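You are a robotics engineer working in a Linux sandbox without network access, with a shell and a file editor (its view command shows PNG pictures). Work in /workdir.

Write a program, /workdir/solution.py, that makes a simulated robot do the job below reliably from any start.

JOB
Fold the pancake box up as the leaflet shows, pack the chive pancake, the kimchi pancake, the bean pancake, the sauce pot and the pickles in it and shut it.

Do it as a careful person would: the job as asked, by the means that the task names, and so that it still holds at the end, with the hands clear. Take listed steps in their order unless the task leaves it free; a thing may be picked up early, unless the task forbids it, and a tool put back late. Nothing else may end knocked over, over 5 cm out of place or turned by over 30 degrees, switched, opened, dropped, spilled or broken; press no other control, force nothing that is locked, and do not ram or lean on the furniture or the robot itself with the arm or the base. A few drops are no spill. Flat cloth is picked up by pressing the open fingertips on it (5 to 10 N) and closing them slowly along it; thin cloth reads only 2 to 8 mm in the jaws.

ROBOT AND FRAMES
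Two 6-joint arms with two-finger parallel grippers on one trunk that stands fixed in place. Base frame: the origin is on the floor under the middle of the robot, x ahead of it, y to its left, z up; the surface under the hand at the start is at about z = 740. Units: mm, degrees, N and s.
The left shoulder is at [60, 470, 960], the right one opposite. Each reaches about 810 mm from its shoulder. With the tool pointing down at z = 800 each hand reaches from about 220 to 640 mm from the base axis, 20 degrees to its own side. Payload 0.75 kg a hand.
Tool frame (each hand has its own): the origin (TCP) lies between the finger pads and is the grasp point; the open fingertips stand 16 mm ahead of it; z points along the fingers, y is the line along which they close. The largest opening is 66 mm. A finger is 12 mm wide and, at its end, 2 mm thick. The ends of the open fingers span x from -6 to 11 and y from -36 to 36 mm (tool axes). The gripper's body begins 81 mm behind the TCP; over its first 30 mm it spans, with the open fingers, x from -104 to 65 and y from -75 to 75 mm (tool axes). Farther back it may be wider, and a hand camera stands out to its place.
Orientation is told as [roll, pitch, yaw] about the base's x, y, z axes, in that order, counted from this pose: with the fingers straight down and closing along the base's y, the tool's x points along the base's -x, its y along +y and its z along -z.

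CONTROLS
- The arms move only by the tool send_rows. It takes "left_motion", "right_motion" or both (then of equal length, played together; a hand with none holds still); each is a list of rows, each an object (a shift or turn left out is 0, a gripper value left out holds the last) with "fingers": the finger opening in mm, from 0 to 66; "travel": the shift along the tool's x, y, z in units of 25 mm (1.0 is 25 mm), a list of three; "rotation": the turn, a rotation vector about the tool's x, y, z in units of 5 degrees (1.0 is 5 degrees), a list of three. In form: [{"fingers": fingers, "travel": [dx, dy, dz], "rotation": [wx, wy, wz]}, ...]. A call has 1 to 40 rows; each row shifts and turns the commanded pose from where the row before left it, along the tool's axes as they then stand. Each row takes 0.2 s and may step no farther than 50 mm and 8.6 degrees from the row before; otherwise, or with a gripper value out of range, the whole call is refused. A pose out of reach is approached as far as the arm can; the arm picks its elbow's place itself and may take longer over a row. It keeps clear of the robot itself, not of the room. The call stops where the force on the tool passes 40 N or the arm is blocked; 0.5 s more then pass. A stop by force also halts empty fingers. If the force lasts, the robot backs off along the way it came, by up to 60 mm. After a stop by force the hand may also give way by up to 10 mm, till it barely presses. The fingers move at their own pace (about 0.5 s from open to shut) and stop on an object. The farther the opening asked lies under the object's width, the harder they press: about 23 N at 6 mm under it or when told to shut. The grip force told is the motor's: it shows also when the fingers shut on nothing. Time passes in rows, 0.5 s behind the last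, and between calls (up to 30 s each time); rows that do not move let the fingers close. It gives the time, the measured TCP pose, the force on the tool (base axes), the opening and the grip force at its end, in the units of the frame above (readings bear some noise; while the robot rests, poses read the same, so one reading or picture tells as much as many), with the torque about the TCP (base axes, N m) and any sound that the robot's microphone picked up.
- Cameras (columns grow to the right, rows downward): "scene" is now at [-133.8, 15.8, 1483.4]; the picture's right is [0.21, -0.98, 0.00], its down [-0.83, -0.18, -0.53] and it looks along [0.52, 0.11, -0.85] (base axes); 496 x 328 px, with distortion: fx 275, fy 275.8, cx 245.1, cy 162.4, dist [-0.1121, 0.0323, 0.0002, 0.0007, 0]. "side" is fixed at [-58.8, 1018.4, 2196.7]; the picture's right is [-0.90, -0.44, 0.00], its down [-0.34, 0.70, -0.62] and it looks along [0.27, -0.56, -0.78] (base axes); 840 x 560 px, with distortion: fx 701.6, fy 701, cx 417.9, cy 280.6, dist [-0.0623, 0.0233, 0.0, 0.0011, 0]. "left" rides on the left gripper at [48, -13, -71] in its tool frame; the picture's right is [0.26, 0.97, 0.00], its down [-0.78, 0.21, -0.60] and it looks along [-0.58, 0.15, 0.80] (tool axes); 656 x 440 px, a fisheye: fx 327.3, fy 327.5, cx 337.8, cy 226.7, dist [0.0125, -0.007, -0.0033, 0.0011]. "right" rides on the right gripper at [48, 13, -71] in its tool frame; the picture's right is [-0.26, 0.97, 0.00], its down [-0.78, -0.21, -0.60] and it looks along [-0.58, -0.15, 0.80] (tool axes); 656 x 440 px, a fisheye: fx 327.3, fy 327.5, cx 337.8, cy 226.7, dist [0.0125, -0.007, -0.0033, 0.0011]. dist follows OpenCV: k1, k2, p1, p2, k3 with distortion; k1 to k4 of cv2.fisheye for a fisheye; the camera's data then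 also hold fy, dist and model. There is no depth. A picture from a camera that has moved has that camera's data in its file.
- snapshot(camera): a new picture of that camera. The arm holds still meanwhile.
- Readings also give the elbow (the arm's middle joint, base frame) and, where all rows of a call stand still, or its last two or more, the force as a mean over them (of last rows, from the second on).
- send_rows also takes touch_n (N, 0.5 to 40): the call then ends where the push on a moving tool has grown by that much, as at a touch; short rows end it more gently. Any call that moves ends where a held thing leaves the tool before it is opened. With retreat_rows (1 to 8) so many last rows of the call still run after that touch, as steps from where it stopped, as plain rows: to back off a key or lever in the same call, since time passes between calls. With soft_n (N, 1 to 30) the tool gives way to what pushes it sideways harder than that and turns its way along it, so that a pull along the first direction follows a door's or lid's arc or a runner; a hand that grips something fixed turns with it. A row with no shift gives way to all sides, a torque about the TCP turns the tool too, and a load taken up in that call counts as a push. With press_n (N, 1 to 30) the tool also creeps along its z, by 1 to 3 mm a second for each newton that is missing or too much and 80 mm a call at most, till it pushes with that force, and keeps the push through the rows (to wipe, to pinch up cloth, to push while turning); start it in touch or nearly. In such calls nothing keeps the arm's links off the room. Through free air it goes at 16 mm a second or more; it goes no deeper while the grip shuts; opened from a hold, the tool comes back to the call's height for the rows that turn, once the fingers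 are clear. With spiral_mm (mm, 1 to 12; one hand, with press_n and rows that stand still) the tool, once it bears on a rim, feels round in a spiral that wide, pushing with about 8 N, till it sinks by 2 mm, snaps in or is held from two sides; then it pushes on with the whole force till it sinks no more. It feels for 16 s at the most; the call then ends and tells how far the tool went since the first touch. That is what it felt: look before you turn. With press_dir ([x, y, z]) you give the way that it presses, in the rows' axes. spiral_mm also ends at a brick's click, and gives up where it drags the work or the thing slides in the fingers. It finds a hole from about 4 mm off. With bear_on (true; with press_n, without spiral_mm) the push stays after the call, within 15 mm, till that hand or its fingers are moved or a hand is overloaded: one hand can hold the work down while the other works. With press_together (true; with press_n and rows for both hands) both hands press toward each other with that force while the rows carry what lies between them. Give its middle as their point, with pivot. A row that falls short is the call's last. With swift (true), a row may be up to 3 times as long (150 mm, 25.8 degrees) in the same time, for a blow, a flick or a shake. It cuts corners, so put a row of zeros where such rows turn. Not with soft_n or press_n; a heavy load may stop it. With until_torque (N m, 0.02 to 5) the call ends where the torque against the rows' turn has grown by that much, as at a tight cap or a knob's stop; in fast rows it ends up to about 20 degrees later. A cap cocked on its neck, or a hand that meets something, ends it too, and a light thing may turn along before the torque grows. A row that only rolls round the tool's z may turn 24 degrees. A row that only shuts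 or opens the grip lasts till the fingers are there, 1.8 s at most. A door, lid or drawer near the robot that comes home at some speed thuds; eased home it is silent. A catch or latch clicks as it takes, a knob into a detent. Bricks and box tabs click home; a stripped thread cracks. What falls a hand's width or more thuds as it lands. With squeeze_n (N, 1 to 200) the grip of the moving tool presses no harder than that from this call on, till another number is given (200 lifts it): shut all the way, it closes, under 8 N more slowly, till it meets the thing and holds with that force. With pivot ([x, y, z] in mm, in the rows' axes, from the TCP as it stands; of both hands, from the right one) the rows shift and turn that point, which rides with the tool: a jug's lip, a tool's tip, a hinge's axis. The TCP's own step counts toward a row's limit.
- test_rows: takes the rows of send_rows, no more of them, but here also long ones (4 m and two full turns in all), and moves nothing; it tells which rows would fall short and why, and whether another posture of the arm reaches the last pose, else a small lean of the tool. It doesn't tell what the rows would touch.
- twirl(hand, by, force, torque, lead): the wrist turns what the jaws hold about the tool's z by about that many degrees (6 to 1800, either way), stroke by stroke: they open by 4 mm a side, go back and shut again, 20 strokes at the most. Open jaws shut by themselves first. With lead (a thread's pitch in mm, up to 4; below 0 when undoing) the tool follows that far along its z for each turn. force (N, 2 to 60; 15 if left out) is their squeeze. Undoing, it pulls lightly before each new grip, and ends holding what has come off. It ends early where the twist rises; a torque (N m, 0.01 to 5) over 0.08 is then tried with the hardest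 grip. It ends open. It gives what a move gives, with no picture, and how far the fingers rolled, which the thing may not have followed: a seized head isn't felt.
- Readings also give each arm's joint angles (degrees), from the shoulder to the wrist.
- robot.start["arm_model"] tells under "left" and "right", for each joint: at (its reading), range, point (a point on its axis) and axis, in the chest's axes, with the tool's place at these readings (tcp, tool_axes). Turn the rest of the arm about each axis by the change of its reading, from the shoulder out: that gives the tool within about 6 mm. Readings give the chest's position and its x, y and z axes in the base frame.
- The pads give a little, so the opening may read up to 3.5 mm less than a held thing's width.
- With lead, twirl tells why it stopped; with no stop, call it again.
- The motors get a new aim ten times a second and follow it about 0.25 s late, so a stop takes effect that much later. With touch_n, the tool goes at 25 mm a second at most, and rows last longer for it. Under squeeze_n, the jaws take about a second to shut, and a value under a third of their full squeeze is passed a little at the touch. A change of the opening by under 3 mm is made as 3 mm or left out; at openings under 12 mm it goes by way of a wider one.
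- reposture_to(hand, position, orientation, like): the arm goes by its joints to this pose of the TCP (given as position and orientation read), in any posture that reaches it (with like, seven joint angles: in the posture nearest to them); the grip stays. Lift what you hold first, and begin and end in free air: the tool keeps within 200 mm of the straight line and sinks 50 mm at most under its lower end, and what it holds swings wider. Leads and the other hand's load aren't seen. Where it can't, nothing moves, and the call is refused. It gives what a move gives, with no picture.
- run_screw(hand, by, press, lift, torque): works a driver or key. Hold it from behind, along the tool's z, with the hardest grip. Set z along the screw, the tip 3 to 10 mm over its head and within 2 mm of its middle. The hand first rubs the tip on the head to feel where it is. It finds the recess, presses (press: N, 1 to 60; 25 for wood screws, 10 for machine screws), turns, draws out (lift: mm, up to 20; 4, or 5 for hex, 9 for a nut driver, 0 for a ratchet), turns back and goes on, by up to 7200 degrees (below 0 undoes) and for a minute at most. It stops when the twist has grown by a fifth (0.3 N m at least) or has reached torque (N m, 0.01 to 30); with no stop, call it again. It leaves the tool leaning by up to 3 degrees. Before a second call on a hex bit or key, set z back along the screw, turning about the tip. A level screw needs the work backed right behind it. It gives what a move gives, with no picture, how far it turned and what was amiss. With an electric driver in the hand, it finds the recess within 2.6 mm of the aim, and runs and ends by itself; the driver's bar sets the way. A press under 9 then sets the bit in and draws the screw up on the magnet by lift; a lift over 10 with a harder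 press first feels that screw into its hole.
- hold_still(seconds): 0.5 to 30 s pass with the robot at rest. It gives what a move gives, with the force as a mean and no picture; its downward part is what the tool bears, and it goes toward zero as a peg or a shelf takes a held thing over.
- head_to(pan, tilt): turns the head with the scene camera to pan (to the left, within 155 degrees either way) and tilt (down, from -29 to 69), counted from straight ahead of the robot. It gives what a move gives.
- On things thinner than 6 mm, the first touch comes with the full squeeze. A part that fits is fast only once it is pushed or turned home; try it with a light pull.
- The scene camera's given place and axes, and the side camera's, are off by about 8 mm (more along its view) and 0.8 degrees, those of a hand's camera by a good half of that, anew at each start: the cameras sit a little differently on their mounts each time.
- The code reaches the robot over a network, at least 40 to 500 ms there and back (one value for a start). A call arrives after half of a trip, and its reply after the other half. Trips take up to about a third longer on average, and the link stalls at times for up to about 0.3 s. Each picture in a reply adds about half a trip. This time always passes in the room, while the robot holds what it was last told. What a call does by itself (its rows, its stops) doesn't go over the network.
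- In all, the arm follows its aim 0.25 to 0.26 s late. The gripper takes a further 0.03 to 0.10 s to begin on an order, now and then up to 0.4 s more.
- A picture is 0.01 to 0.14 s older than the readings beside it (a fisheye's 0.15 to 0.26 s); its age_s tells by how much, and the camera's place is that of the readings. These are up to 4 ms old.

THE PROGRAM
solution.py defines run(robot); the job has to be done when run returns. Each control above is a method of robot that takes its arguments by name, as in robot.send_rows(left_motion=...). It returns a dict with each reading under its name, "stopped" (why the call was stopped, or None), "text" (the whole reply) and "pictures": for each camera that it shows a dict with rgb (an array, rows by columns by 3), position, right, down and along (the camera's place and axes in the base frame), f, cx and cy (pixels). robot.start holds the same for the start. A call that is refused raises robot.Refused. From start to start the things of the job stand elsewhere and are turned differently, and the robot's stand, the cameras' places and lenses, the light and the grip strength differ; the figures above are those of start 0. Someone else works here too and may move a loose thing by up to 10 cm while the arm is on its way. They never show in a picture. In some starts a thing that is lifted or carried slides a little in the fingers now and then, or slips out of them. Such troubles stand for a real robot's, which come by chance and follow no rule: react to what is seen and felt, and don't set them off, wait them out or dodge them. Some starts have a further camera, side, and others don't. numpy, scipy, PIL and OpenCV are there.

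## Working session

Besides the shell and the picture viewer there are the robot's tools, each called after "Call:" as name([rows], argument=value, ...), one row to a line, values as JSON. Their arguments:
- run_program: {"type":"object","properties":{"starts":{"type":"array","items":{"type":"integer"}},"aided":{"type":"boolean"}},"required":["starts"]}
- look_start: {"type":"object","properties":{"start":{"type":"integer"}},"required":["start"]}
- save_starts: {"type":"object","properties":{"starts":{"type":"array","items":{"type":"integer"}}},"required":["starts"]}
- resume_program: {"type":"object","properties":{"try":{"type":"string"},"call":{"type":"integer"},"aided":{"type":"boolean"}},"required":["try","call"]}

Start 0 reads:
t: 0.0
left_position: [459.1, 352.9, 999.5]
left_orientation: [0.2, 0.9, -0.1]
left_force: [-1.6, -0.1, 0.5]
left_moment: [0.05, -0.02, -0.01]
left_opening: 65.9
left_grip_force: 0.0
left_joint angles: [16.3, 12.3, 0.0, 85.6, 0.1, 83.0, 16.1]
left_elbow: [177.1, 435.7, 1241.0]
right_position: [341.4, -85.0, 972.0]
right_orientation: [-0.7, 0.6, 0.2]
right_force: [0.6, -0.3, -0.8]
right_moment: [-0.01, 0.01, 0.0]
right_opening: 65.9
right_grip_force: 0.0
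right_joint angles: [53.8, 25.4, 0.0, 71.1, 0.0, 84.5, 53.6]
right_elbow: [168.1, -323.0, 1206.1]
chest position: [-0.1, -0.0, 960.0]
chest axes: [[1.0, -0.0002, 0.0], [0.0002, 1.0, 0.0], [0.0, 0.0, 1.0]]
head pan, tilt: [12.2, 57.7]
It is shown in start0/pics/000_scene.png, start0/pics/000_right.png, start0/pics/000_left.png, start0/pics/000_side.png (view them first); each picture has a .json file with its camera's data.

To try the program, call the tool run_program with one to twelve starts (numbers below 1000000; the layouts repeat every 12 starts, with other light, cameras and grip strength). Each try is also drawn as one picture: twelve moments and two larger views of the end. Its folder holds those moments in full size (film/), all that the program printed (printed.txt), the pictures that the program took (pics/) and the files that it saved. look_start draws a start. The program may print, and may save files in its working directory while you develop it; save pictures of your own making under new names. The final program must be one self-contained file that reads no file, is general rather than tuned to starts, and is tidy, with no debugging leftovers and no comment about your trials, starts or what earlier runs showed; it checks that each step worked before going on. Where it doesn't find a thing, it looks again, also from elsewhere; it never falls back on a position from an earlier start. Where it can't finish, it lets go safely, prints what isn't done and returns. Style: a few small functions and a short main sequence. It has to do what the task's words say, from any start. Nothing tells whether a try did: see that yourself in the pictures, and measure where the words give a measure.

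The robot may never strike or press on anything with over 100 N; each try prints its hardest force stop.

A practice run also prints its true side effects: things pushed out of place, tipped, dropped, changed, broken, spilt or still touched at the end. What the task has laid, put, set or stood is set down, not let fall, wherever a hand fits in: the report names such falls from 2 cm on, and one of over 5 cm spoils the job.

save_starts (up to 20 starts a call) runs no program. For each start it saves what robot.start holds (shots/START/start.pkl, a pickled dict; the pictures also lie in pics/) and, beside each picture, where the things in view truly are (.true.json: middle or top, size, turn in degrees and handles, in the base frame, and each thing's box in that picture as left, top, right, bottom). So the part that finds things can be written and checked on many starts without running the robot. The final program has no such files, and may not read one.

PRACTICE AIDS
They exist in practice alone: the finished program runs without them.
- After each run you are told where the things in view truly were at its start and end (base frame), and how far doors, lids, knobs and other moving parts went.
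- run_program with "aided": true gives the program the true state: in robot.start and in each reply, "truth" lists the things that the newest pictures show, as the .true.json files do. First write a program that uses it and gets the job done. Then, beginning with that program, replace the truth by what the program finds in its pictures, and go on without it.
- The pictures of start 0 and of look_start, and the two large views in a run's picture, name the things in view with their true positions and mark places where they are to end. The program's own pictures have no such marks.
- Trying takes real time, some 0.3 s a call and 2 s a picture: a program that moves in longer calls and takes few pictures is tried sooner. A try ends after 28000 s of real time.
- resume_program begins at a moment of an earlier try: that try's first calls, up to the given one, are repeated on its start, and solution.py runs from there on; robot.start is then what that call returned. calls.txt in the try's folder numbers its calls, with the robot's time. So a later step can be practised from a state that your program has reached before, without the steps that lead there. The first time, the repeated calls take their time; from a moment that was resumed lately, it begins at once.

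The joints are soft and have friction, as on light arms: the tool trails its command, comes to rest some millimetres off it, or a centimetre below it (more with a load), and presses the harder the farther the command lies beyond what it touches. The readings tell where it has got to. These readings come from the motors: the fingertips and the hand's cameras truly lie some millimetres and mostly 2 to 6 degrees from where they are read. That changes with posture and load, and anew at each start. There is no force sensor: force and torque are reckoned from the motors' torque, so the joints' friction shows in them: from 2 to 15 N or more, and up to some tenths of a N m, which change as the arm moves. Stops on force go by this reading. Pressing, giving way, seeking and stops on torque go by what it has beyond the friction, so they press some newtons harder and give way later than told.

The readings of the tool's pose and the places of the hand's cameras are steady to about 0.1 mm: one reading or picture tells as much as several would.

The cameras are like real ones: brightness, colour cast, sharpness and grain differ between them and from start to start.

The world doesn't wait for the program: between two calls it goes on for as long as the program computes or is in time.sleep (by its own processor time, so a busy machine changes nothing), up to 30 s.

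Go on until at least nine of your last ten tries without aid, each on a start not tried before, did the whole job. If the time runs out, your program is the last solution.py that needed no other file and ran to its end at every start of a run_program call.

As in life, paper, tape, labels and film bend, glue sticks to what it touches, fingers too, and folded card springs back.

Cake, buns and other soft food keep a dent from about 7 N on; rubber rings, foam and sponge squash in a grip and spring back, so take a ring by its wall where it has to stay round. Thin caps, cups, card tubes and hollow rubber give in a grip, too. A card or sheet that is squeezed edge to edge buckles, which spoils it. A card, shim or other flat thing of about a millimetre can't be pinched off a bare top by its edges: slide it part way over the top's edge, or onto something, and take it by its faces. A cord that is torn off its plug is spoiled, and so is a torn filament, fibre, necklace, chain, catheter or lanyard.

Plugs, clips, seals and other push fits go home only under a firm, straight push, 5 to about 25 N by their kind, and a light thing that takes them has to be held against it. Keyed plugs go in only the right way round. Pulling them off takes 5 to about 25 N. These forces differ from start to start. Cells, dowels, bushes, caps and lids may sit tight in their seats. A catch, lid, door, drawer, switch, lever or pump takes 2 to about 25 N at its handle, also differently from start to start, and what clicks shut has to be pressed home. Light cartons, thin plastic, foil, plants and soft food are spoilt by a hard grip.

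```bash
cd /workdir; ls -laR . | head -60; cat start0/pics/*.json; nproc; free -g; python3 -V
```

```text
.:
total 16
drwxr-xr-x  4 agent agent 4096 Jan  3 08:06 .
drwxr-xr-x 22 root  root  4096 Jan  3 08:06 ..
drwxr-xr-x  2 agent agent 4096 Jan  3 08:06 pics
drwxr-xr-x  3 agent agent 4096 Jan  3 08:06 start0

./pics:
total 8
drwxr-xr-x 2 agent agent 4096 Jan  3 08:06 .
drwxr-xr-x 4 agent agent 4096 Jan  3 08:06 ..

./start0:
total 12
drwxr-xr-x 3 agent agent 4096 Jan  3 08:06 .
drwxr-xr-x 4 agent agent 4096 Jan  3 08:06 ..
drwxr-xr-x 2 agent agent 4096 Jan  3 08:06 pics

./start0/pics:
total 1636
drwxr-xr-x 2 agent agent   4096 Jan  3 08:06 .
drwxr-xr-x 3 agent agent   4096 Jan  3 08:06 ..
-rw-r--r-- 1 agent agent    271 Jan  1  1970 000_left.json
-rw-r--r-- 1 agent agent 392597 Jan  1  1970 000_left.png
-rw-r--r-- 1 agent agent    273 Jan  1  1970 000_right.json
-rw-r--r-- 1 agent agent 382018 Jan  1  1970 000_right.png
-rw-r--r-- 1 agent agent    274 Jan  1  1970 000_scene.json
-rw-r--r-- 1 agent agent 223977 Jan  1  1970 000_scene.png
-rw-r--r-- 1 agent agent    272 Jan  1  1970 000_side.json
-rw-r--r-- 1 agent agent 645600 Jan  1  1970 000_side.png
{"position": [412.0, 339.9, 1072.4], "right": [-0.2564, 0.9665, 0.0071], "down": [0.7851, 0.204, 0.5848], "along": [0.5638, 0.1555, -0.8111], "f": 327.3, "cx": 337.8, "cy": 226.7, "fy": 327.5, "dist": [0.0125, -0.007, -0.0033, 0.0011], "model": "fisheye", "age_s": 0.221}{"position": [293.2, -71.1, 1041.9], "right": [0.2507, 0.968, -0.0142], "down": [0.7827, -0.1941, 0.5913], "along": [0.5697, -0.1594, -0.8062], "f": 327.3, "cx": 337.8, "cy": 226.7, "fy": 327.5, "dist": [0.0125, -0.007, -0.0033, 0.0011], "model": "fisheye", "age_s": 0.217}{"position": [-133.8, 15.8, 1483.4], "right": [0.2107, -0.9775, 0.0], "down": [-0.8263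, -0.1781, -0.5343], "along": [0.5223, 0.1126, -0.8453], "f": 275.0, "cx": 245.1, "cy": 162.4, "fy": 275.8, "dist": [-0.1121, 0.0323, 0.0002, 0.0007, 0], "model": "radial", "age_s": 0.041}{"position": [-58.8, 1018.4, 2196.7], "right": [-0.8994, -0.4371, 0.0], "down": [-0.3412, 0.7022, -0.6249], "along": [0.2731, -0.562, -0.7807], "f": 701.6, "cx": 417.9, "cy": 280.6, "fy": 701.0, "dist": [-0.0623, 0.0233, 0.0, 0.0011, 0], "model": "radial", "age_s": 0.081}2
               total        used        free      shared  buff/cache   available
Mem:               3           0           3           0           0           3
Swap:              0           0           0
Python 3.13.15
```

View /workdir/start0/pics/000_scene.png

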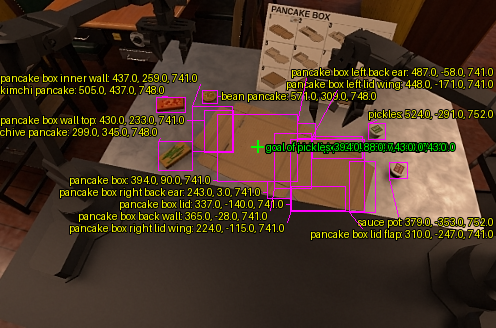

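View /workdir/start0/pics/000_right.png

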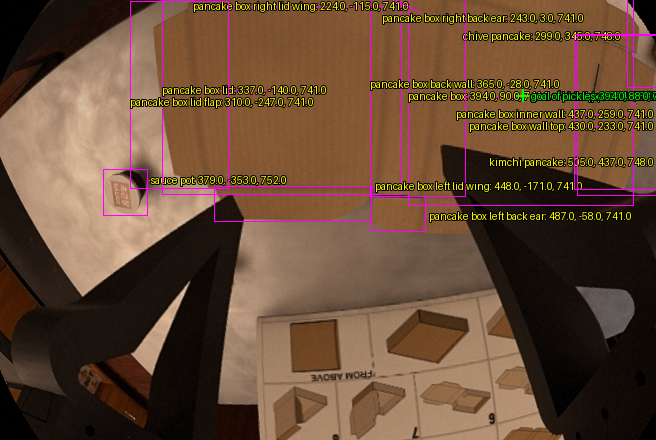

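View /workdir/start0/pics/000_left.png

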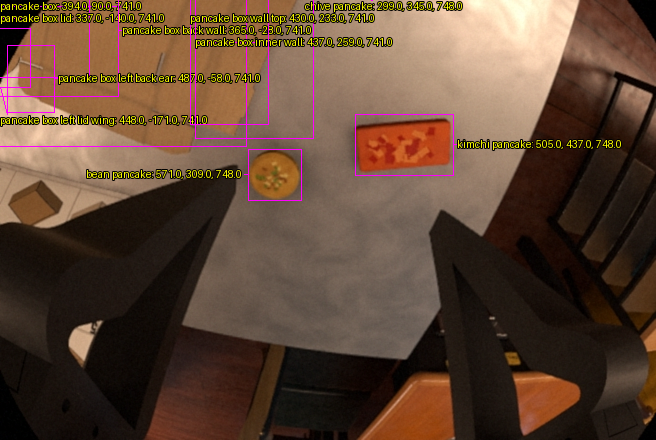

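View /workdir/start0/pics/000_side.png

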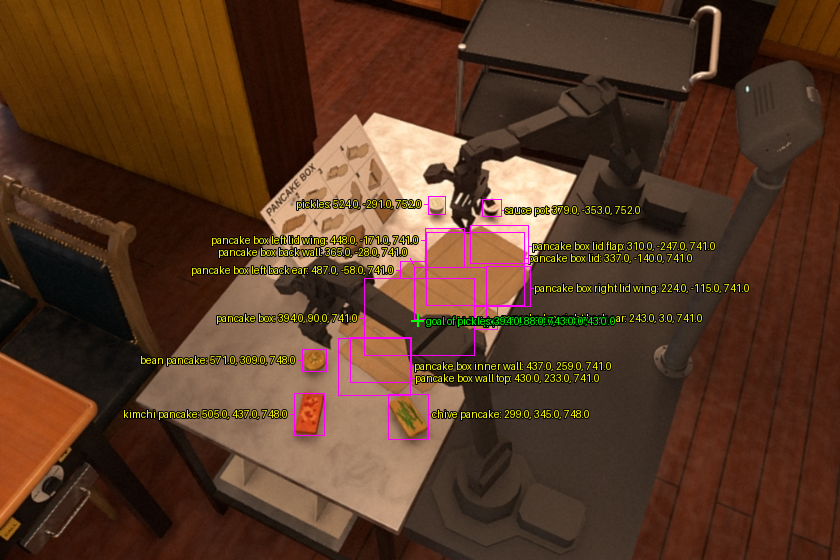

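Call:
save_starts(starts=[0,1,2,3,4,5,6,7,8,9,10,11])

```text
shots/0: start.pkl, pics/000_scene.true.json, pics/000_right.true.json, pics/000_left.true.json, pics/000_side.true.json
shots/1: start.pkl, pics/000_scene.true.json, pics/000_right.true.json, pics/000_left.true.json, pics/000_side.true.json
shots/2: start.pkl, pics/000_scene.true.json, pics/000_right.true.json, pics/000_left.true.json, pics/000_side.true.json
shots/3: start.pkl, pics/000_scene.true.json, pics/000_right.true.json, pics/000_left.true.json, pics/000_side.true.json
shots/4: start.pkl, pics/000_scene.true.json, pics/000_right.true.json, pics/000_left.true.json, pics/000_side.true.json
shots/5: start.pkl, pics/000_scene.true.json, pics/000_right.true.json, pics/000_left.true.json, pics/000_side.true.json
shots/6: start.pkl, pics/000_scene.true.json, pics/000_right.true.json, pics/000_left.true.json, pics/000_side.true.json
shots/7: start.pkl, pics/000_scene.true.json, pics/000_right.true.json, pics/000_left.true.json, pics/000_side.true.json
shots/8: start.pkl, pics/000_scene.true.json, pics/000_right.true.json, pics/000_left.true.json, pics/000_side.true.json
shots/9: start.pkl, pics/000_scene.true.json, pics/000_right.true.json, pics/000_left.true.json, pics/000_side.true.json
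shots/10: start.pkl, pics/000_scene.true.json, pics/000_right.true.json, pics/000_left.true.json, pics/000_side.true.json
shots/11: start.pkl, pics/000_scene.true.json, pics/000_right.true.json, pics/000_left.true.json, pics/000_side.true.json
```

```bash
cd /workdir; ls -R shots/0; python3 -c "
import json,pickle
d=json.load(open('shots/0/pics/000_scene.true.json'))
print(type(d))
for t in (d if isinstance(d,list) else d.items()): print(t)
s=pickle.load(open('shots/0/start.pkl','rb'))
for k,v in s.items():
    if k!='pictures': print(k,':',v)
print({k:{kk:(vv if kk!='rgb' else vv.shape) for kk,vv in v.items()} for k,v in s['pictures'].items()})
"; pip list 2>/dev/null
```

```text
shots/0:
pics
start.pkl

shots/0/pics:
000_left.json
000_left.png
000_left.true.json
000_right.json
000_right.png
000_right.true.json
000_scene.json
000_scene.png
000_scene.true.json
000_side.json
000_side.png
000_side.true.json
<class 'dict'>
('time_s', 0.0)
('things', [{'name': 'pancake box', 'centre': [394.0, 90.0, 741.0], 'size': [203.0, 193.0, 3.0], 'yaw': 166.0, 'tilt': 0, 'foot_top_z': [740.0, 743.0], 'box': [217, 114, 297, 181]}, {'name': 'chive pancake', 'centre': [299.0, 345.0, 748.0], 'size': [100.0, 50.0, 17.0], 'yaw': -34.0, 'tilt': 0, 'foot_top_z': [740.0, 757.0], 'box': [158, 141, 192, 170]}, {'name': 'pancake box inside', 'top': [394.0, 88.0, 743.0], 'size': [176.0, 156.0], 'yaw': 166.0}, {'name': 'kimchi pancake', 'centre': [505.0, 437.0, 748.0], 'size': [100.0, 50.0, 17.0], 'yaw': 110.0, 'tilt': 0, 'foot_top_z': [740.0, 757.0], 'box': [156, 97, 185, 112]}, {'name': 'bean pancake', 'centre': [571.0, 309.0, 748.0], 'size': [56.0, 56.0, 17.0], 'yaw': 143.0, 'tilt': 0, 'foot_top_z': [740.0, 757.0], 'box': [202, 90, 217, 103]}, {'name': 'sauce pot', 'centre': [379.0, -353.0, 752.0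], 'size': [51.0, 51.0, 25.0], 'yaw': -25.0, 'tilt': 0, 'foot_top_z': [740.0, 765.0], 'box': [389, 162, 407, 178]}, {'name': 'pickles', 'centre': [524.0, -291.0, 752.0], 'size': [51.0, 51.0, 25.0], 'yaw': -49.0, 'tilt': 0, 'foot_top_z': [740.0, 765.0], 'box': [368, 123, 385, 139]}, {'name': 'pancake box lid', 'centre': [337.0, -140.0, 741.0], 'moves': 'turns', 'axis': [-0.97, 0.24, 0.0], 'pivot': [359.0, -51.0, 741.0], 'now': 0.0, 'shut_open': [90.0, 0.0], 'box': [290, 139, 364, 211]}, {'name': 'pancake box back wall', 'centre': [365.0, -28.0, 741.0], 'moves': 'turns', 'axis': [-0.97, 0.24, 0.0], 'pivot': [371.0, -4.0, 741.0], 'now': -0.0, 'shut_open': [90.0, 0.0], 'box': [274, 133, 311, 188]}, {'name': 'pancake box right lid wing', 'centre': [224.0, -115.0, 741.0], 'handles': [[208.0, -122.0, 741.0]], 'moves': 'turns', 'axis': [0.24, 0.97, 0.0], 'pivot': [243.0, -116.0, 741.0], 'now': 0.0, 'shut_open': [90.0, 0.0], 'box': [291, 186, 345, 210]}, {'name': 'pancake box right back ear', 'centre': [243.0, 3.0, 741.0], 'handles': [[242.0, -17.0, 741.0]], 'moves': 'turns', 'axis': [-0.97, 0.24, 0.0], 'pivot': [249.0, 30.0, 741.0], 'now': 0.0, 'shut_open': [90.0, 0.0], 'box': [267, 181, 290, 198]}, {'name': 'pancake box left lid wing', 'centre': [448.0, -171.0, 741.0], 'handles': [[458.0, -185.0, 741.0]], 'moves': 'turns', 'axis': [-0.24, -0.97, 0.0], 'pivot': [431.0, -163.0, 741.0], 'now': 0.0, 'shut_open': [90.0, 0.0], 'box': [312, 136, 362, 158]}, {'name': 'pancake box left back ear', 'centre': [487.0, -58.0, 741.0], 'handles': [[472.0, -75.0, 741.0]], 'moves': 'turns', 'axis': [-0.97, 0.24, 0.0], 'pivot': [494.0, -32.0, 741.0], 'now': 0.0, 'shut_open': [90.0, 0.0], 'box': [297, 123, 315, 138]}, {'name': 'pancake box inner wall', 'centre': [437.0, 259.0, 741.0], 'handles': [[441.0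, 274.0, 741.0]], 'moves': 'turns', 'axis': [0.97, -0.24, 0.0], 'pivot': [431.0, 236.0, 741.0], 'now': 0.0, 'shut_open': [90.0, 0.0], 'box': [192, 106, 232, 151]}, {'name': 'pancake box lid flap', 'centre': [310.0, -247.0, 741.0], 'handles': [[307.0, -259.0, 741.0]], 'moves': 'turns', 'axis': [-0.97, 0.24, 0.0], 'pivot': [314.0, -228.0, 741.0], 'now': 0.0, 'shut_open': [90.0, 0.0], 'box': [349, 161, 375, 212]}, {'name': 'pancake box wall top', 'centre': [430.0, 233.0, 741.0], 'moves': 'turns', 'axis': [0.97, -0.24, 0.0], 'pivot': [429.0, 230.0, 741.0], 'now': -0.0, 'shut_open': [90.0, 0.0], 'box': [204, 110, 233, 152]}])
stopped : None
text : t: 0.0
left_position: [459.1, 352.9, 999.5]
left_orientation: [0.2, 0.9, -0.1]
left_force: [-1.6, -0.1, 0.5]
left_moment: [0.05, -0.02, -0.01]
left_opening: 65.9
left_grip_force: 0.0
left_joint angles: [16.3, 12.3, 0.0, 85.6, 0.1, 83.0, 16.1]
left_elbow: [177.1, 435.7, 1241.0]
right_position: [341.4, -85.0, 972.0]
right_orientation: [-0.7, 0.6, 0.2]
right_force: [0.6, -0.3, -0.8]
right_moment: [-0.01, 0.01, 0.0]
right_opening: 65.9
right_grip_force: 0.0
right_joint angles: [53.8, 25.4, 0.0, 71.1, 0.0, 84.5, 53.6]
right_elbow: [168.1, -323.0, 1206.1]
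chest position: [-0.1, -0.0, 960.0]
chest axes: [[1.0, -0.0002, 0.0], [0.0002, 1.0, 0.0], [0.0, 0.0, 1.0]]
head pan, tilt: [12.2, 57.7]
t : 0.0
left_position : [459.1, 352.9, 999.5]
left_orientation : [0.2, 0.9, -0.1]
left_force : [-1.6, -0.1, 0.5]
left_moment : [0.05, -0.02, -0.01]
left_opening : 65.9
left_grip_force : 0.0
left_joint angles : [16.3, 12.3, 0.0, 85.6, 0.1, 83.0, 16.1]
left_elbow : [177.1, 435.7, 1241.0]
right_position : [341.4, -85.0, 972.0]
right_orientation : [-0.7, 0.6, 0.2]
right_force : [0.6, -0.3, -0.8]
right_moment : [-0.01, 0.01, 0.0]
right_opening : 65.9
right_grip_force : 0.0
right_joint angles : [53.8, 25.4, 0.0, 71.1, 0.0, 84.5, 53.6]
right_elbow : [168.1, -323.0, 1206.1]
chest position : [-0.1, -0.0, 960.0]
chest axes : [[1.0, -0.0002, 0.0], [0.0002, 1.0, 0.0], [0.0, 0.0, 1.0]]
head pan, tilt : [12.2, 57.7]
arm_model : {'left': {'at': [16.28, 12.25, 0.0, 85.65, 0.11, 83.05, 16.15], 'range': [[-175.0, 175.0], [-104.0, 70.0], [0.0, 0.0], [2.0, 178.0], [-175.0, 175.0], [-105.0, 126.0], [-175.0, 175.0]], 'point': [[60.0, 470.0, -48.0], [60.0, 470.0, 0.0], [60.0, 470.0, 0.0], [177.0, 435.8, 280.5], [367.1, 380.3, 253.1], [462.2, 352.6, 239.3], [460.5, 352.8, 134.6]], 'axis': [[0.0, 0.0, -1.0], [0.2803, 0.9599, 0.0], [0.0, 0.0, 0.0], [0.2803, 0.9599, 0.0], [-0.9508, 0.2776, 0.1374], [0.28, 0.96, -0.002], [0.0164, -0.0027, 0.9999]], 'slides': [False, False, False, False, False, False, False], 'tcp': [459.0, 353.1, 39.6], 'tool_axes': [[-0.9999, 0.0012, 0.0156], [0.0013, 1.0, 0.0027], [-0.0156, 0.0027, -0.9999]]}, 'right': {'at': [53.83, 25.36, 0.0, 71.13, 0.04, 84.47, 53.57], 'range': [[-175.0, 175.0], [-104.0, 70.0], [0.0, 0.0], [2.0, 178.0], [-175.0, 175.0], [-105.0, 126.0], [-175.0, 175.0]], 'point': [[60.0, -470.0, -48.1], [60.0, -470.0, 0.0], [60.0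, -470.0, 0.0], [167.6, -322.8, 245.6], [284.9, -162.4, 223.0], [343.5, -82.2, 211.7], [342.4, -83.6, 107.0]], 'axis': [[0.0, 0.0, 1.0], [-0.8073, 0.5902, 0.0], [0.0, 0.0, 0.0], [-0.8073, 0.5902, 0.0], [0.5864, 0.8021, -0.113], [-0.8072, 0.5902, 0.0007], [-0.0104, -0.013, -0.9999]], 'slides': [False, False, False, False, False, False, False], 'tcp': [341.5, -84.8, 12.0], 'tool_axes': [[-0.9999, -0.0037, 0.0096], [-0.0038, 0.9999, -0.013], [-0.0096, -0.013, -0.9999]]}}
{'scene': {'position': array([-133.8,   15.8, 1483.4]), 'right': array([ 0.2107, -0.9775,  0.    ]), 'down': array([-0.8263, -0.1781, -0.5343]), 'along': array([ 0.5223,  0.1126, -0.8453]), 'f': 275.0, 'cx': 245.1, 'cy': 162.4, 'fy': 275.8, 'dist': array([-0.1121,  0.0323,  0.0002,  0.0007,  0.    ]), 'model': 'radial', 'age_s': 0.041, 'rgb': (328, 496, 3)}, 'right': {'position': array([ 293.2,  -71.1, 1041.9]), 'right': array([ 0.2507,  0.968 , -0.0142]), 'down': array([ 0.7827, -0.1941,  0.5913]), 'along': array([ 0.5697, -0.1594, -0.8062]), 'f': 327.3, 'cx': 337.8, 'cy': 226.7, 'fy': 327.5, 'dist': array([ 0.0125, -0.007 , -0.0033,  0.0011]), 'model': 'fisheye', 'age_s': 0.217, 'rgb': (440, 656, 3)}, 'left': {'position': array([ 412. ,  339.9, 1072.4]), 'right': array([-0.2564,  0.9665,  0.0071]), 'down': array([0.7851, 0.204 , 0.5848]), 'along': array([ 0.5638,  0.1555, -0.8111]), 'f': 327.3, 'cx': 337.8, 'cy': 226.7, 'fy': 327.5, 'dist': array([ 0.0125, -0.007 , -0.0033,  0.0011]), 'model': 'fisheye', 'age_s': 0.221, 'rgb': (440, 656, 3)}, 'side': {'position': array([ -58.8, 1018.4, 2196.7]), 'right': array([-0.8994, -0.4371,  0.    ]), 'down': array([-0.3412,  0.7022, -0.6249]), 'along': array([ 0.2731, -0.562 , -0.7807]), 'f': 701.6, 'cx': 417.9, 'cy': 280.6, 'fy': 701.0, 'dist': array([-0.0623,  0.0233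,  0.    ,  0.0011,  0.    ]), 'model': 'radial', 'age_s': 0.081, 'rgb': (560, 840, 3)}}
```

```bash
cd /workdir; mkdir -p w; python3 -c "
import json,pickle,numpy as np
from PIL import Image
ims=[]
for i in range(12):
    s=pickle.load(open(f'shots/{i}/start.pkl','rb'))
    ims.append(s['pictures']['scene']['rgb'])
    d=json.load(open(f'shots/{i}/pics/000_scene.true.json'))
    print(i, list(s['pictures']), s['pictures']['scene']['rgb'].shape, s['left_position'], s['right_position'], s['chest position'], s['head pan, tilt'], s['pictures']['scene']['position'], s['pictures']['scene']['f'])
    for t in d['things']:
        if 'moves' not in t: print('   ',t['name'],t.get('centre',t.get('top')),t['size'],t['yaw'])
    print('    ',[t['name'][12:] for t in d['things'] if 'moves' in t])
a=np.vstack([np.hstack(ims[r*3:r*3+3]) for r in range(4)])
Image.fromarray(a).save('w/all.png')
"; python3 -c "
import importlib
for m in ['mujoco','matplotlib','cv2','scipy','numpy','skimage','torch','trimesh']:
    try: print(m, importlib.import_module(m).__version__)
    except Exception as e: print(m,'no')
"
```

```text
0 ['scene', 'right', 'left', 'side'] (328, 496, 3) [459.1, 352.9, 999.5] [341.4, -85.0, 972.0] [-0.1, -0.0, 960.0] [12.2, 57.7] [-133.8   15.8 1483.4] 275.0
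    pancake box [394.0, 90.0, 741.0] [203.0, 193.0, 3.0] 166.0
    chive pancake [299.0, 345.0, 748.0] [100.0, 50.0, 17.0] -34.0
    pancake box inside [394.0, 88.0, 743.0] [176.0, 156.0] 166.0
    kimchi pancake [505.0, 437.0, 748.0] [100.0, 50.0, 17.0] 110.0
    bean pancake [571.0, 309.0, 748.0] [56.0, 56.0, 17.0] 143.0
    sauce pot [379.0, -353.0, 752.0] [51.0, 51.0, 25.0] -25.0
    pickles [524.0, -291.0, 752.0] [51.0, 51.0, 25.0] -49.0
     ['lid', 'back wall', 'right lid wing', 'right back ear', 'left lid wing', 'left back ear', 'inner wall', 'lid flap', 'wall top']
1 ['scene', 'right', 'left', 'side'] (328, 496, 3) [454.5, 376.9, 967.8] [340.9, -86.6, 976.9] [-0.1, 0.0, 959.9] [-8.1, 63.3] [-140.2   -9.4 1476.5] 250.6
    pancake box [412.0, 68.0, 741.0] [203.0, 193.0, 3.0] 172.0
    chive pancake [338.0, 377.0, 748.0] [100.0, 50.0, 17.0] -147.0
    pancake box inside [412.0, 67.0, 743.0] [176.0, 156.0] 172.0
    kimchi pancake [484.0, 424.0, 748.0] [100.0, 50.0, 17.0] 104.0
    bean pancake [608.0, 409.0, 748.0] [56.0, 56.0, 17.0] -103.0
    sauce pot [339.0, -385.0, 752.0] [51.0, 51.0, 25.0] 118.0
    pickles [462.0, -364.0, 752.0] [51.0, 51.0, 25.0] -18.0
     ['back wall', 'lid', 'right back ear', 'right lid wing', 'inner wall', 'wall top', 'left lid wing', 'left back ear', 'front wall']
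2 ['scene', 'right', 'left', 'side'] (328, 496, 3) [355.4, 219.3, 1027.1] [344.0, -73.3, 991.0] [-0.2, 0.2, 960.0] [-2.0, 56.0] [-130.1   -2.6 1485.7] 245.7
    pancake box [401.0, 91.0, 741.0] [203.0, 193.0, 3.0] 151.0
    chive pancake [344.0, 363.0, 748.0] [100.0, 50.0, 17.0] 100.0
    pancake box inside [400.0, 89.0, 743.0] [176.0, 156.0] 151.0
    kimchi pancake [463.0, 398.0, 748.0] [100.0, 50.0, 17.0] 125.0
    bean pancake [577.0, 325.0, 748.0] [56.0, 56.0, 17.0] 36.0
    sauce pot [457.0, -281.0, 752.0] [51.0, 51.0, 25.0] -26.0
    pickles [509.0, -423.0, 752.0] [51.0, 51.0, 25.0] -104.0
     ['back wall', 'lid', 'left lid wing', 'left back ear', 'right front ear', 'right lid wing', 'right side', 'right back ear', 'front wall']
3 ['scene', 'right', 'left', 'side'] (328, 496, 3) [369.2, 193.3, 993.4] [317.2, -154.4, 1047.7] [0.0, -0.1, 960.0] [-9.9, 47.8] [-122.3  -14.8 1497.3] 218.4
    pancake box [418.0, 6.0, 741.0] [203.0, 193.0, 3.0] 163.0
    chive pancake [301.0, 305.0, 748.0] [100.0, 50.0, 17.0] 146.0
    pancake box inside [418.0, 5.0, 743.0] [176.0, 156.0] 163.0
    kimchi pancake [561.0, 275.0, 748.0] [100.0, 50.0, 17.0] -29.0
    bean pancake [443.0, 357.0, 748.0] [56.0, 56.0, 17.0] -170.0
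    sauce pot [567.0, -487.0, 752.0] [51.0, 51.0, 25.0] -56.0
    pickles [318.0, -473.0, 752.0] [51.0, 51.0, 25.0] 46.0
     ['right front ear', 'wall top', 'inner wall', 'front wall', 'right side', 'lid', 'back wall', 'right lid wing', 'right back ear']
4 ['scene', 'right', 'left', 'side'] (328, 496, 3) [341.8, 240.5, 1065.6] [334.1, -111.3, 974.3] [-0.1, -0.0, 960.1] [1.6, 55.4] [-129.4    2.3 1486.6] 282.2
    pancake box [432.0, 58.0, 741.0] [203.0, 193.0, 3.0] 158.0
    chive pancake [303.0, 391.0, 748.0] [100.0, 50.0, 17.0] -132.0
    pancake box inside [432.0, 57.0, 743.0] [176.0, 156.0] 158.0
    kimchi pancake [638.0, 428.0, 748.0] [100.0, 50.0, 17.0] 130.0
    bean pancake [585.0, 309.0, 748.0] [56.0, 56.0, 17.0] 130.0
    sauce pot [565.0, -389.0, 752.0] [51.0, 51.0, 25.0] -25.0
    pickles [435.0, -371.0, 752.0] [51.0, 51.0, 25.0] -60.0
     ['lid', 'back wall', 'right lid wing', 'right back ear', 'left lid wing', 'lid flap', 'left back ear', 'right side', 'right front ear']
5 ['scene', 'right', 'left', 'side'] (328, 496, 3) [322.5, 142.7, 1021.5] [277.1, -78.6, 1042.3] [-0.0, -0.2, 960.0] [3.6, 58.4] [-133.1    4.6 1482.5] 273.5
    pancake box [456.0, 66.0, 741.0] [203.0, 193.0, 3.0] 172.0
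    chive pancake [299.0, 294.0, 748.0] [100.0, 50.0, 17.0] -92.0
    pancake box inside [456.0, 64.0, 743.0] [176.0, 156.0] 172.0
    kimchi pancake [375.0, 423.0, 748.0] [100.0, 50.0, 17.0] 53.0
    bean pancake [636.0, 299.0, 748.0] [56.0, 56.0, 17.0] -131.0
    sauce pot [422.0, -376.0, 752.0] [51.0, 51.0, 25.0] -51.0
    pickles [496.0, -473.0, 752.0] [51.0, 51.0, 25.0] -131.0
     ['right side', 'right front ear', 'right back ear', 'right lid wing', 'front wall', 'wall top', 'inner wall', 'back wall', 'lid']
6 ['scene', 'right', 'left', 'side'] (328, 496, 3) [334.9, 108.7, 987.7] [400.9, -199.4, 973.0] [0.0, -0.1, 959.8] [2.0, 44.2] [-117.6    3.2 1502.9] 226.4
    pancake box [439.0, -37.0, 741.0] [203.0, 193.0, 3.0] -179.0
    chive pancake [373.0, 353.0, 748.0] [100.0, 50.0, 17.0] 89.0
    pancake box inside [439.0, -39.0, 743.0] [176.0, 156.0] -179.0
    kimchi pancake [587.0, 312.0, 748.0] [100.0, 50.0, 17.0] -93.0
    bean pancake [402.0, 227.0, 748.0] [56.0, 56.0, 17.0] 66.0
    sauce pot [362.0, -502.0, 752.0] [51.0, 51.0, 25.0] -61.0
    pickles [431.0, -602.0, 752.0] [51.0, 51.0, 25.0] -143.0
     ['back wall', 'right front ear', 'lid', 'right back ear', 'right lid wing', 'wall top', 'front wall', 'inner wall', 'right side']
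7 ['scene', 'right', 'left', 'side'] (328, 496, 3) [389.2, 246.9, 968.9] [277.5, -76.5, 1034.2] [0.0, 0.1, 959.9] [-5.3, 56.4] [-130.9   -7.  1485.2] 214.7
    pancake box [477.0, -37.0, 741.0] [203.0, 193.0, 3.0] 20.0
    chive pancake [349.0, 373.0, 748.0] [100.0, 50.0, 17.0] -29.0
    pancake box inside [476.0, -35.0, 743.0] [176.0, 156.0] 20.0
    kimchi pancake [580.0, 500.0, 748.0] [100.0, 50.0, 17.0] -153.0
    bean pancake [636.0, 223.0, 748.0] [56.0, 56.0, 17.0] -170.0
    sauce pot [712.0, -292.0, 752.0] [51.0, 51.0, 25.0] 151.0
    pickles [528.0, -303.0, 752.0] [51.0, 51.0, 25.0] 162.0
     ['lid flap', 'lid', 'right lid wing', 'left lid wing', 'back wall', 'left side', 'right back ear', 'left back ear', 'left front ear']
8 ['scene', 'right', 'left', 'side'] (328, 496, 3) [380.4, 171.8, 983.3] [332.0, -118.7, 1048.6] [-0.1, -0.1, 960.1] [-14.3, 47.2] [-123.   -21.4 1498.3] 224.6
    pancake box [432.0, 35.0, 741.0] [203.0, 193.0, 3.0] 169.0
    chive pancake [371.0, 399.0, 748.0] [100.0, 50.0, 17.0] 118.0
    pancake box inside [432.0, 33.0, 743.0] [176.0, 156.0] 169.0
    kimchi pancake [689.0, 287.0, 748.0] [100.0, 50.0, 17.0] 85.0
    bean pancake [307.0, 266.0, 748.0] [56.0, 56.0, 17.0] 117.0
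    sauce pot [382.0, -555.0, 752.0] [51.0, 51.0, 25.0] 65.0
    pickles [558.0, -542.0, 752.0] [51.0, 51.0, 25.0] -23.0
     ['right front ear', 'front wall', 'wall top', 'inner wall', 'right side', 'right back ear', 'left front ear', 'back wall', 'right lid wing']
9 ['scene', 'right', 'left', 'side'] (328, 496, 3) [321.0, 147.3, 1066.0] [271.7, -94.7, 1066.2] [0.2, -0.0, 960.0] [2.2, 44.3] [-117.6    3.4 1502.8] 234.0
    pancake box [436.0, -33.0, 741.0] [203.0, 193.0, 3.0] -178.0
    chive pancake [446.0, 453.0, 748.0] [100.0, 50.0, 17.0] 38.0
    pancake box inside [436.0, -35.0, 743.0] [176.0, 156.0] -178.0
    kimchi pancake [381.0, 316.0, 748.0] [100.0, 50.0, 17.0] -70.0
    bean pancake [661.0, 312.0, 748.0] [56.0, 56.0, 17.0] -113.0
    sauce pot [382.0, -463.0, 752.0] [51.0, 51.0, 25.0] 18.0
    pickles [627.0, -411.0, 752.0] [51.0, 51.0, 25.0] -41.0
     ['right side', 'right front ear', 'right back ear', 'inner wall', 'wall top', 'front wall', 'back wall', 'right lid wing', 'lid']
10 ['scene', 'right', 'left', 'side'] (328, 496, 3) [262.4, 122.6, 1068.2] [280.6, -64.5, 1056.4] [0.0, 0.1, 960.0] [6.2, 49.3] [-123.1    9.2 1495.1] 229.6
    pancake box [453.0, -8.0, 741.0] [203.0, 193.0, 3.0] 16.0
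    chive pancake [312.0, 405.0, 748.0] [100.0, 50.0, 17.0] -102.0
    pancake box inside [452.0, -6.0, 743.0] [176.0, 156.0] 16.0
    kimchi pancake [444.0, 515.0, 748.0] [100.0, 50.0, 17.0] 45.0
    bean pancake [661.0, 292.0, 748.0] [56.0, 56.0, 17.0] -160.0
    sauce pot [323.0, -331.0, 752.0] [51.0, 51.0, 25.0] 71.0
    pickles [537.0, -418.0, 752.0] [51.0, 51.0, 25.0] 75.0
     ['left side', 'left back ear', 'left lid wing', 'left front ear', 'back wall', 'lid', 'front wall', 'wall top', 'lid flap']
11 ['scene', 'right', 'left', 'side'] (328, 496, 3) [397.9, 323.6, 979.4] [351.2, -21.5, 981.8] [0.1, 0.2, 960.2] [9.8, 46.2] [-120.7   14.9 1499.7] 215.8
    pancake box [420.0, 123.0, 741.0] [203.0, 193.0, 3.0] 157.0
    chive pancake [607.0, 339.0, 748.0] [100.0, 50.0, 17.0] -64.0
    pancake box inside [419.0, 121.0, 743.0] [176.0, 156.0] 157.0
    kimchi pancake [329.0, 409.0, 748.0] [100.0, 50.0, 17.0] 156.0
    bean pancake [408.0, 524.0, 748.0] [56.0, 56.0, 17.0] 130.0
    sauce pot [317.0, -290.0, 752.0] [51.0, 51.0, 25.0] -12.0
    pickles [446.0, -356.0, 752.0] [51.0, 51.0, 25.0] -110.0
     ['back wall', 'right front ear', 'lid', 'inner wall', 'wall top', 'front wall', 'right back ear', 'right lid wing', 'left back ear']
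mujoco 3.10.0
matplotlib no
cv2 4.12.0
scipy 1.16.1
numpy 2.3.5
skimage no
torch no
trimesh no
```

View /workdir/w/all.png

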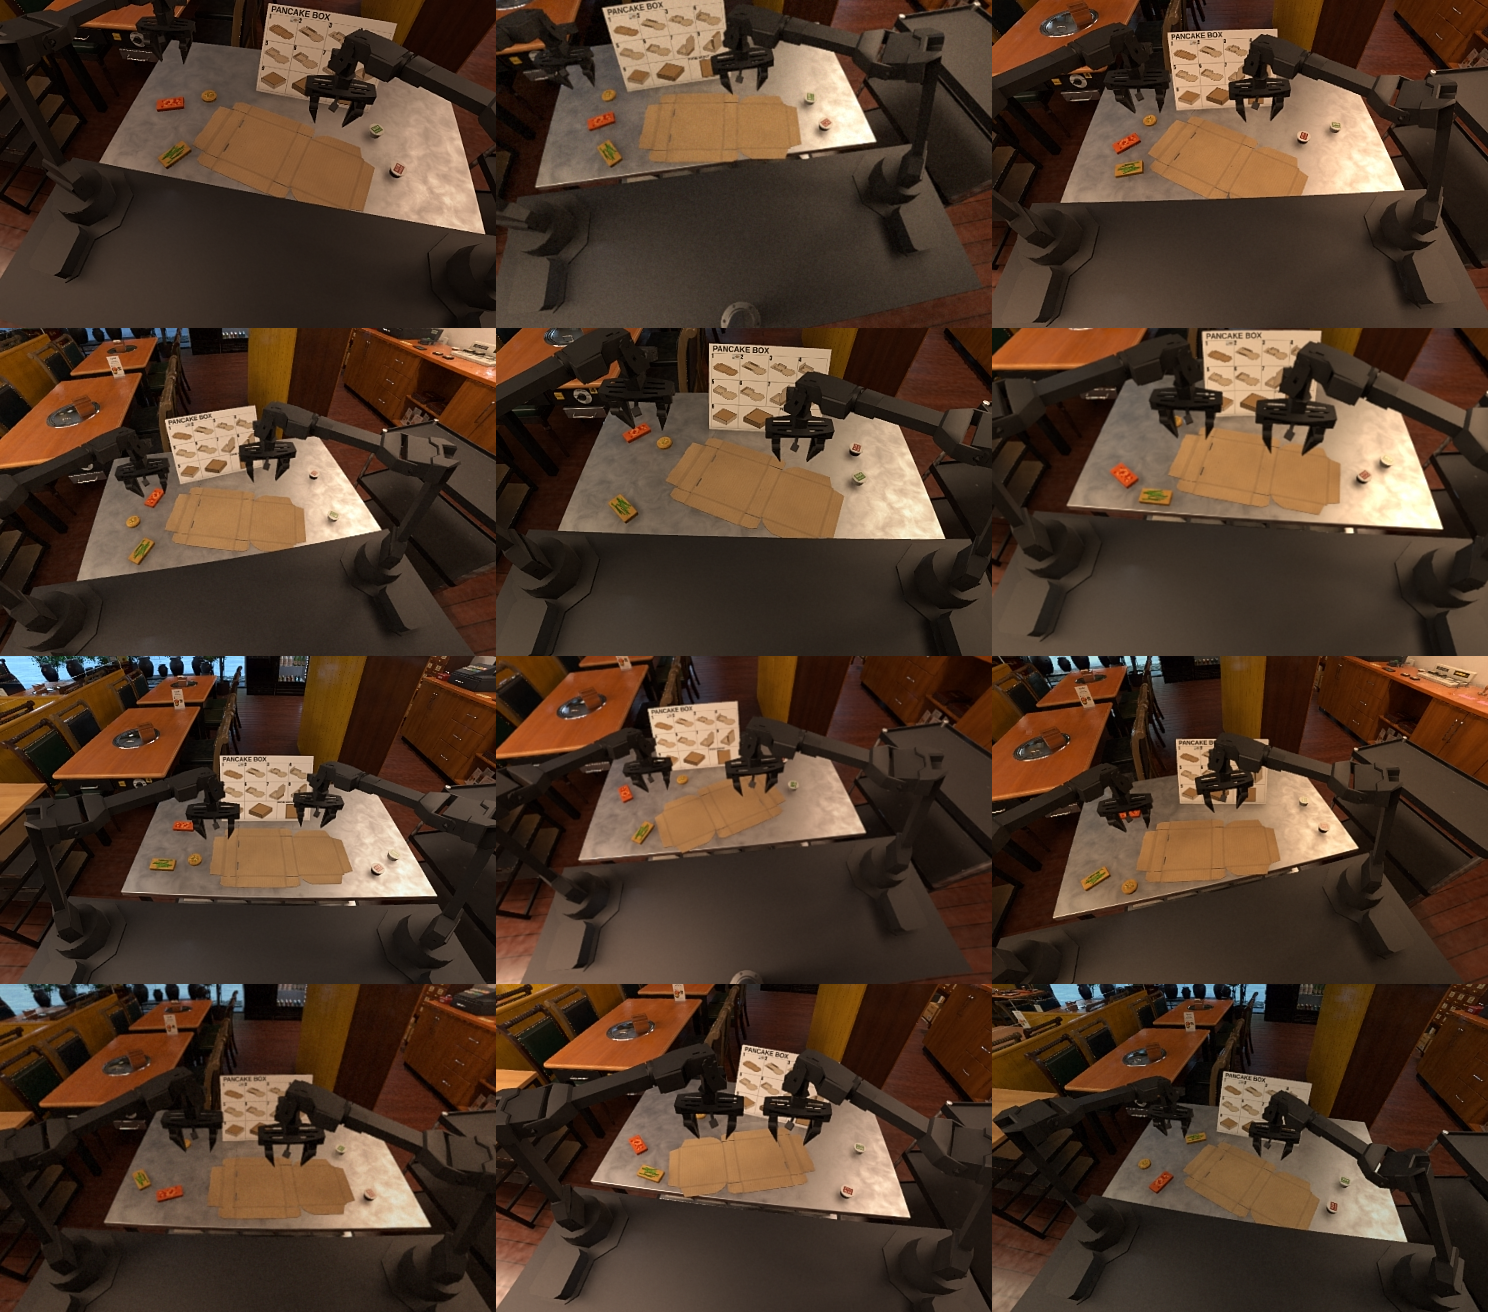

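```bash
cd /workdir; python3 -c "
import json,pickle,numpy as np,glob,collections
np.set_printoptions(precision=1,suppress=True)
acc=collections.defaultdict(list)
for i in range(12):
    th={}
    for f in glob.glob(f'shots/{i}/pics/*.true.json'):
        for t in json.load(open(f))['things']: th[t['name']]=t
    b=th['pancake box']; c=np.array(b['centre'])
    l=th.get('pancake box lid')
    d=np.array(l['centre'])-c
    a=np.arctan2(d[1],d[0])-np.pi/2
    print(i,b['yaw'],np.degrees(a),[n for n in th if 'pancake' not in n])
    R=np.array([[np.cos(a),-np.sin(a),0],[np.sin(a),np.cos(a),0],[0,0,1]])
    for n,t in th.items():
        if 'moves' in t:
            acc[n].append(np.r_[(np.array(t['centre'])-c)@R,(np.array(t['pivot'])-c)@R,np.array(t['axis'])@R,(np.array(t.get('handles',[c])[0])-c)@R,t['now'],t['shut_open']])
for n,v in acc.items():
    m=np.mean(v,0); print(n,len(v),'c',m[:3],'piv',m[3:6],'ax',m[6:9],'h',m[9:12],m[12:], np.std(v,0).max().round(1))
"
python3 -c "
import pickle,numpy as np
from PIL import Image
ims=[]
for i in [0,1,4,7]:
    s=pickle.load(open(f'/workdir/shots/{i}/start.pkl','rb'))
    ims.append(s['pictures']['right']['rgb'][::-1,::-1])
Image.fromarray(np.vstack([np.hstack(ims[:2]),np.hstack(ims[2:])])).save('/workdir/w/a.png')
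"
```

```text
0 166.0 -193.91895442088511 ['sauce pot', 'pickles']
1 172.0 -188.5427899076757 ['sauce pot', 'pickles']
2 151.0 -209.05460409907712 ['sauce pot', 'pickles']
3 163.0 -197.04903097210982 ['sauce pot', 'pickles']
4 158.0 -201.66595872329023 ['sauce pot', 'pickles']
5 172.0 -188.5068175321314 ['sauce pot', 'pickles']
6 -179.0 -179.2717030469236 ['sauce pot', 'pickles']
7 20.0 20.272685613309864 ['sauce pot', 'pickles']Traceback (most recent call last):
  File "<string>", line 11, in <module>
    d=np.array(l['centre'])-c
               ~^^^^^^^^^^
TypeError: 'NoneType' object is not subscriptable
```

View /workdir/w/a.png

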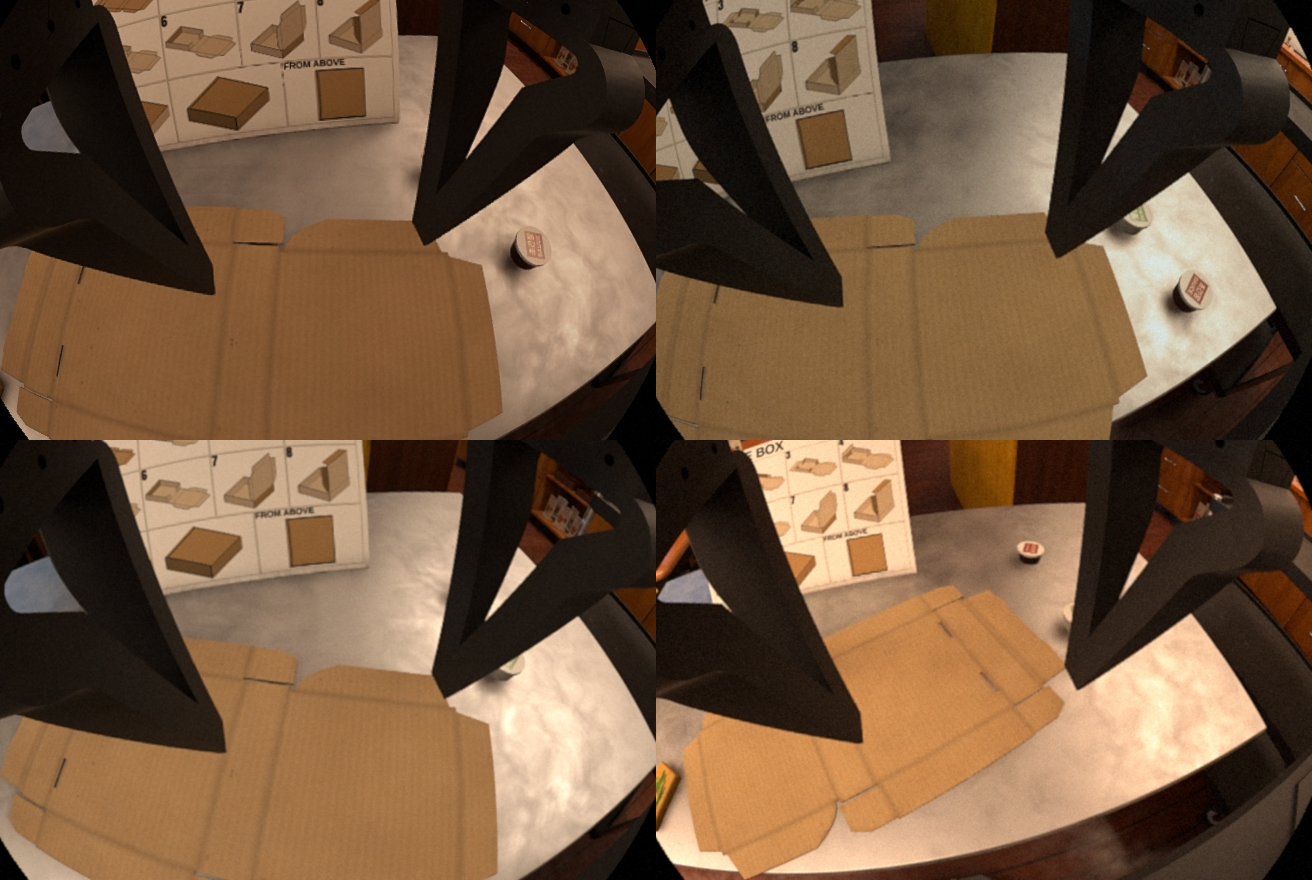

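```bash
cd /workdir; python3 -c "
import json,pickle,numpy as np,glob,collections
np.set_printoptions(precision=1,suppress=True)
acc=collections.defaultdict(list)
for i in range(12):
    th={}
    for f in glob.glob(f'shots/{i}/pics/*.true.json'):
        for t in json.load(open(f))['things']: th[t['name']]=t
    b=th['pancake box']; c=np.array(b['centre'])
    a=np.radians(b['yaw'])
    R=np.array([[np.cos(a),-np.sin(a),0],[np.sin(a),np.cos(a),0],[0,0,1]])
    for n,t in th.items():
        if 'moves' in t:
            acc[n].append(np.r_[(np.array(t['centre'])-c)@R,(np.array(t['pivot'])-c)@R,np.array(t['axis'])@R,(np.array(t.get('handles',[c])[0])-c)@R,t['now'],t['shut_open']])
for n,v in acc.items():
    m=np.mean(v,0); print(n,len(v),'c',m[:3],'piv',m[3:6],'ax',m[6:9],'h',m[9:12],m[12:], np.std(v,0).max().round(1))
"
```

```text
pancake box lid 11 c [  0.3 236.3   0. ] piv [ -0.1 144.7   0. ] ax [ 1. -0.  0.] h [0. 0. 0.] [ 0. 90.  0.] 1.3
pancake box back wall 12 c [  0.1 121.    0. ] piv [-0.2 96.7  0. ] ax [ 1. -0.  0.] h [0. 0. 0.] [ 0. 90.  0.] 0.8
pancake box right lid wing 11 c [116.  239.4   0. ] piv [ 97.2 236.2   0. ] ax [-0. -1.  0.] h [129.1 250.3   0. ] [ 0. 90.  0.] 1.5
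pancake box right back ear 11 c [125.7 120.1   0. ] piv [126.2  93.    0. ] ax [ 1. -0.  0.] h [121.2 140.5   0. ] [ 0. 90.  0.] 0.9
pancake box left lid wing 6 c [-115.8  239.8    0. ] piv [-96.9 236.4   0. ] ax [0. 1. 0.] h [-128.8  250.5    0. ] [ 0. 90.  0.] 1.2
pancake box left back ear 7 c [-125.7  120.3    0. ] piv [-126.4   93.3    0. ] ax [1. 0. 0.] h [-116.2  140.9    0. ] [ 0. 90.  0.] 0.9
pancake box inner wall 8 c [  -0.5 -175.1    0. ] piv [  -0.6 -151.2    0. ] ax [-1.  0.  0.] h [  -0.5 -190.7    0. ] [ 0. 90.  0.] 1.0
pancake box lid flap 4 c [ -0.3 347.5   0. ] piv [ -0.3 328.    0. ] ax [1. 0. 0.] h [ -0.6 359.8   0. ] [ 0. 90.  0.] 1.5
pancake box wall top 9 c [  -0.4 -148.1    0. ] piv [  -0.4 -144.7    0. ] ax [-1.  0.  0.] h [0. 0. 0.] [ 0. 90.  0.] 0.9
pancake box front wall 9 c [  -0.4 -120.8    0. ] piv [ -0.3 -96.6   0. ] ax [-1.  0.  0.] h [0. 0. 0.] [ 0. 90.  0.] 0.7
pancake box right front ear 8 c [ 125.2 -122.4    0. ] piv [126.  -93.4   0. ] ax [-1.  0.  0.] h [ 121.  -145.4    0. ] [ 0. 90.  0.] 0.9
pancake box right side 7 c [125.5  -0.5   0. ] piv [101.2  -0.1   0. ] ax [-0. -1.  0.] h [0. 0. 0.] [ 0. 90.  0.] 0.5
pancake box left side 2 c [-125.6    0.3    0. ] piv [-101.9    0.5    0. ] ax [-0.  1.  0.] h [0. 0. 0.] [ 0. 90.  0.] 0.6
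pancake box left front ear 3 c [-125.9 -122.5    0. ] piv [-126.5  -93.3    0. ] ax [-1. -0.  0.] h [-116.1 -145.     0. ] [ 0. 90.  0.] 0.9
```

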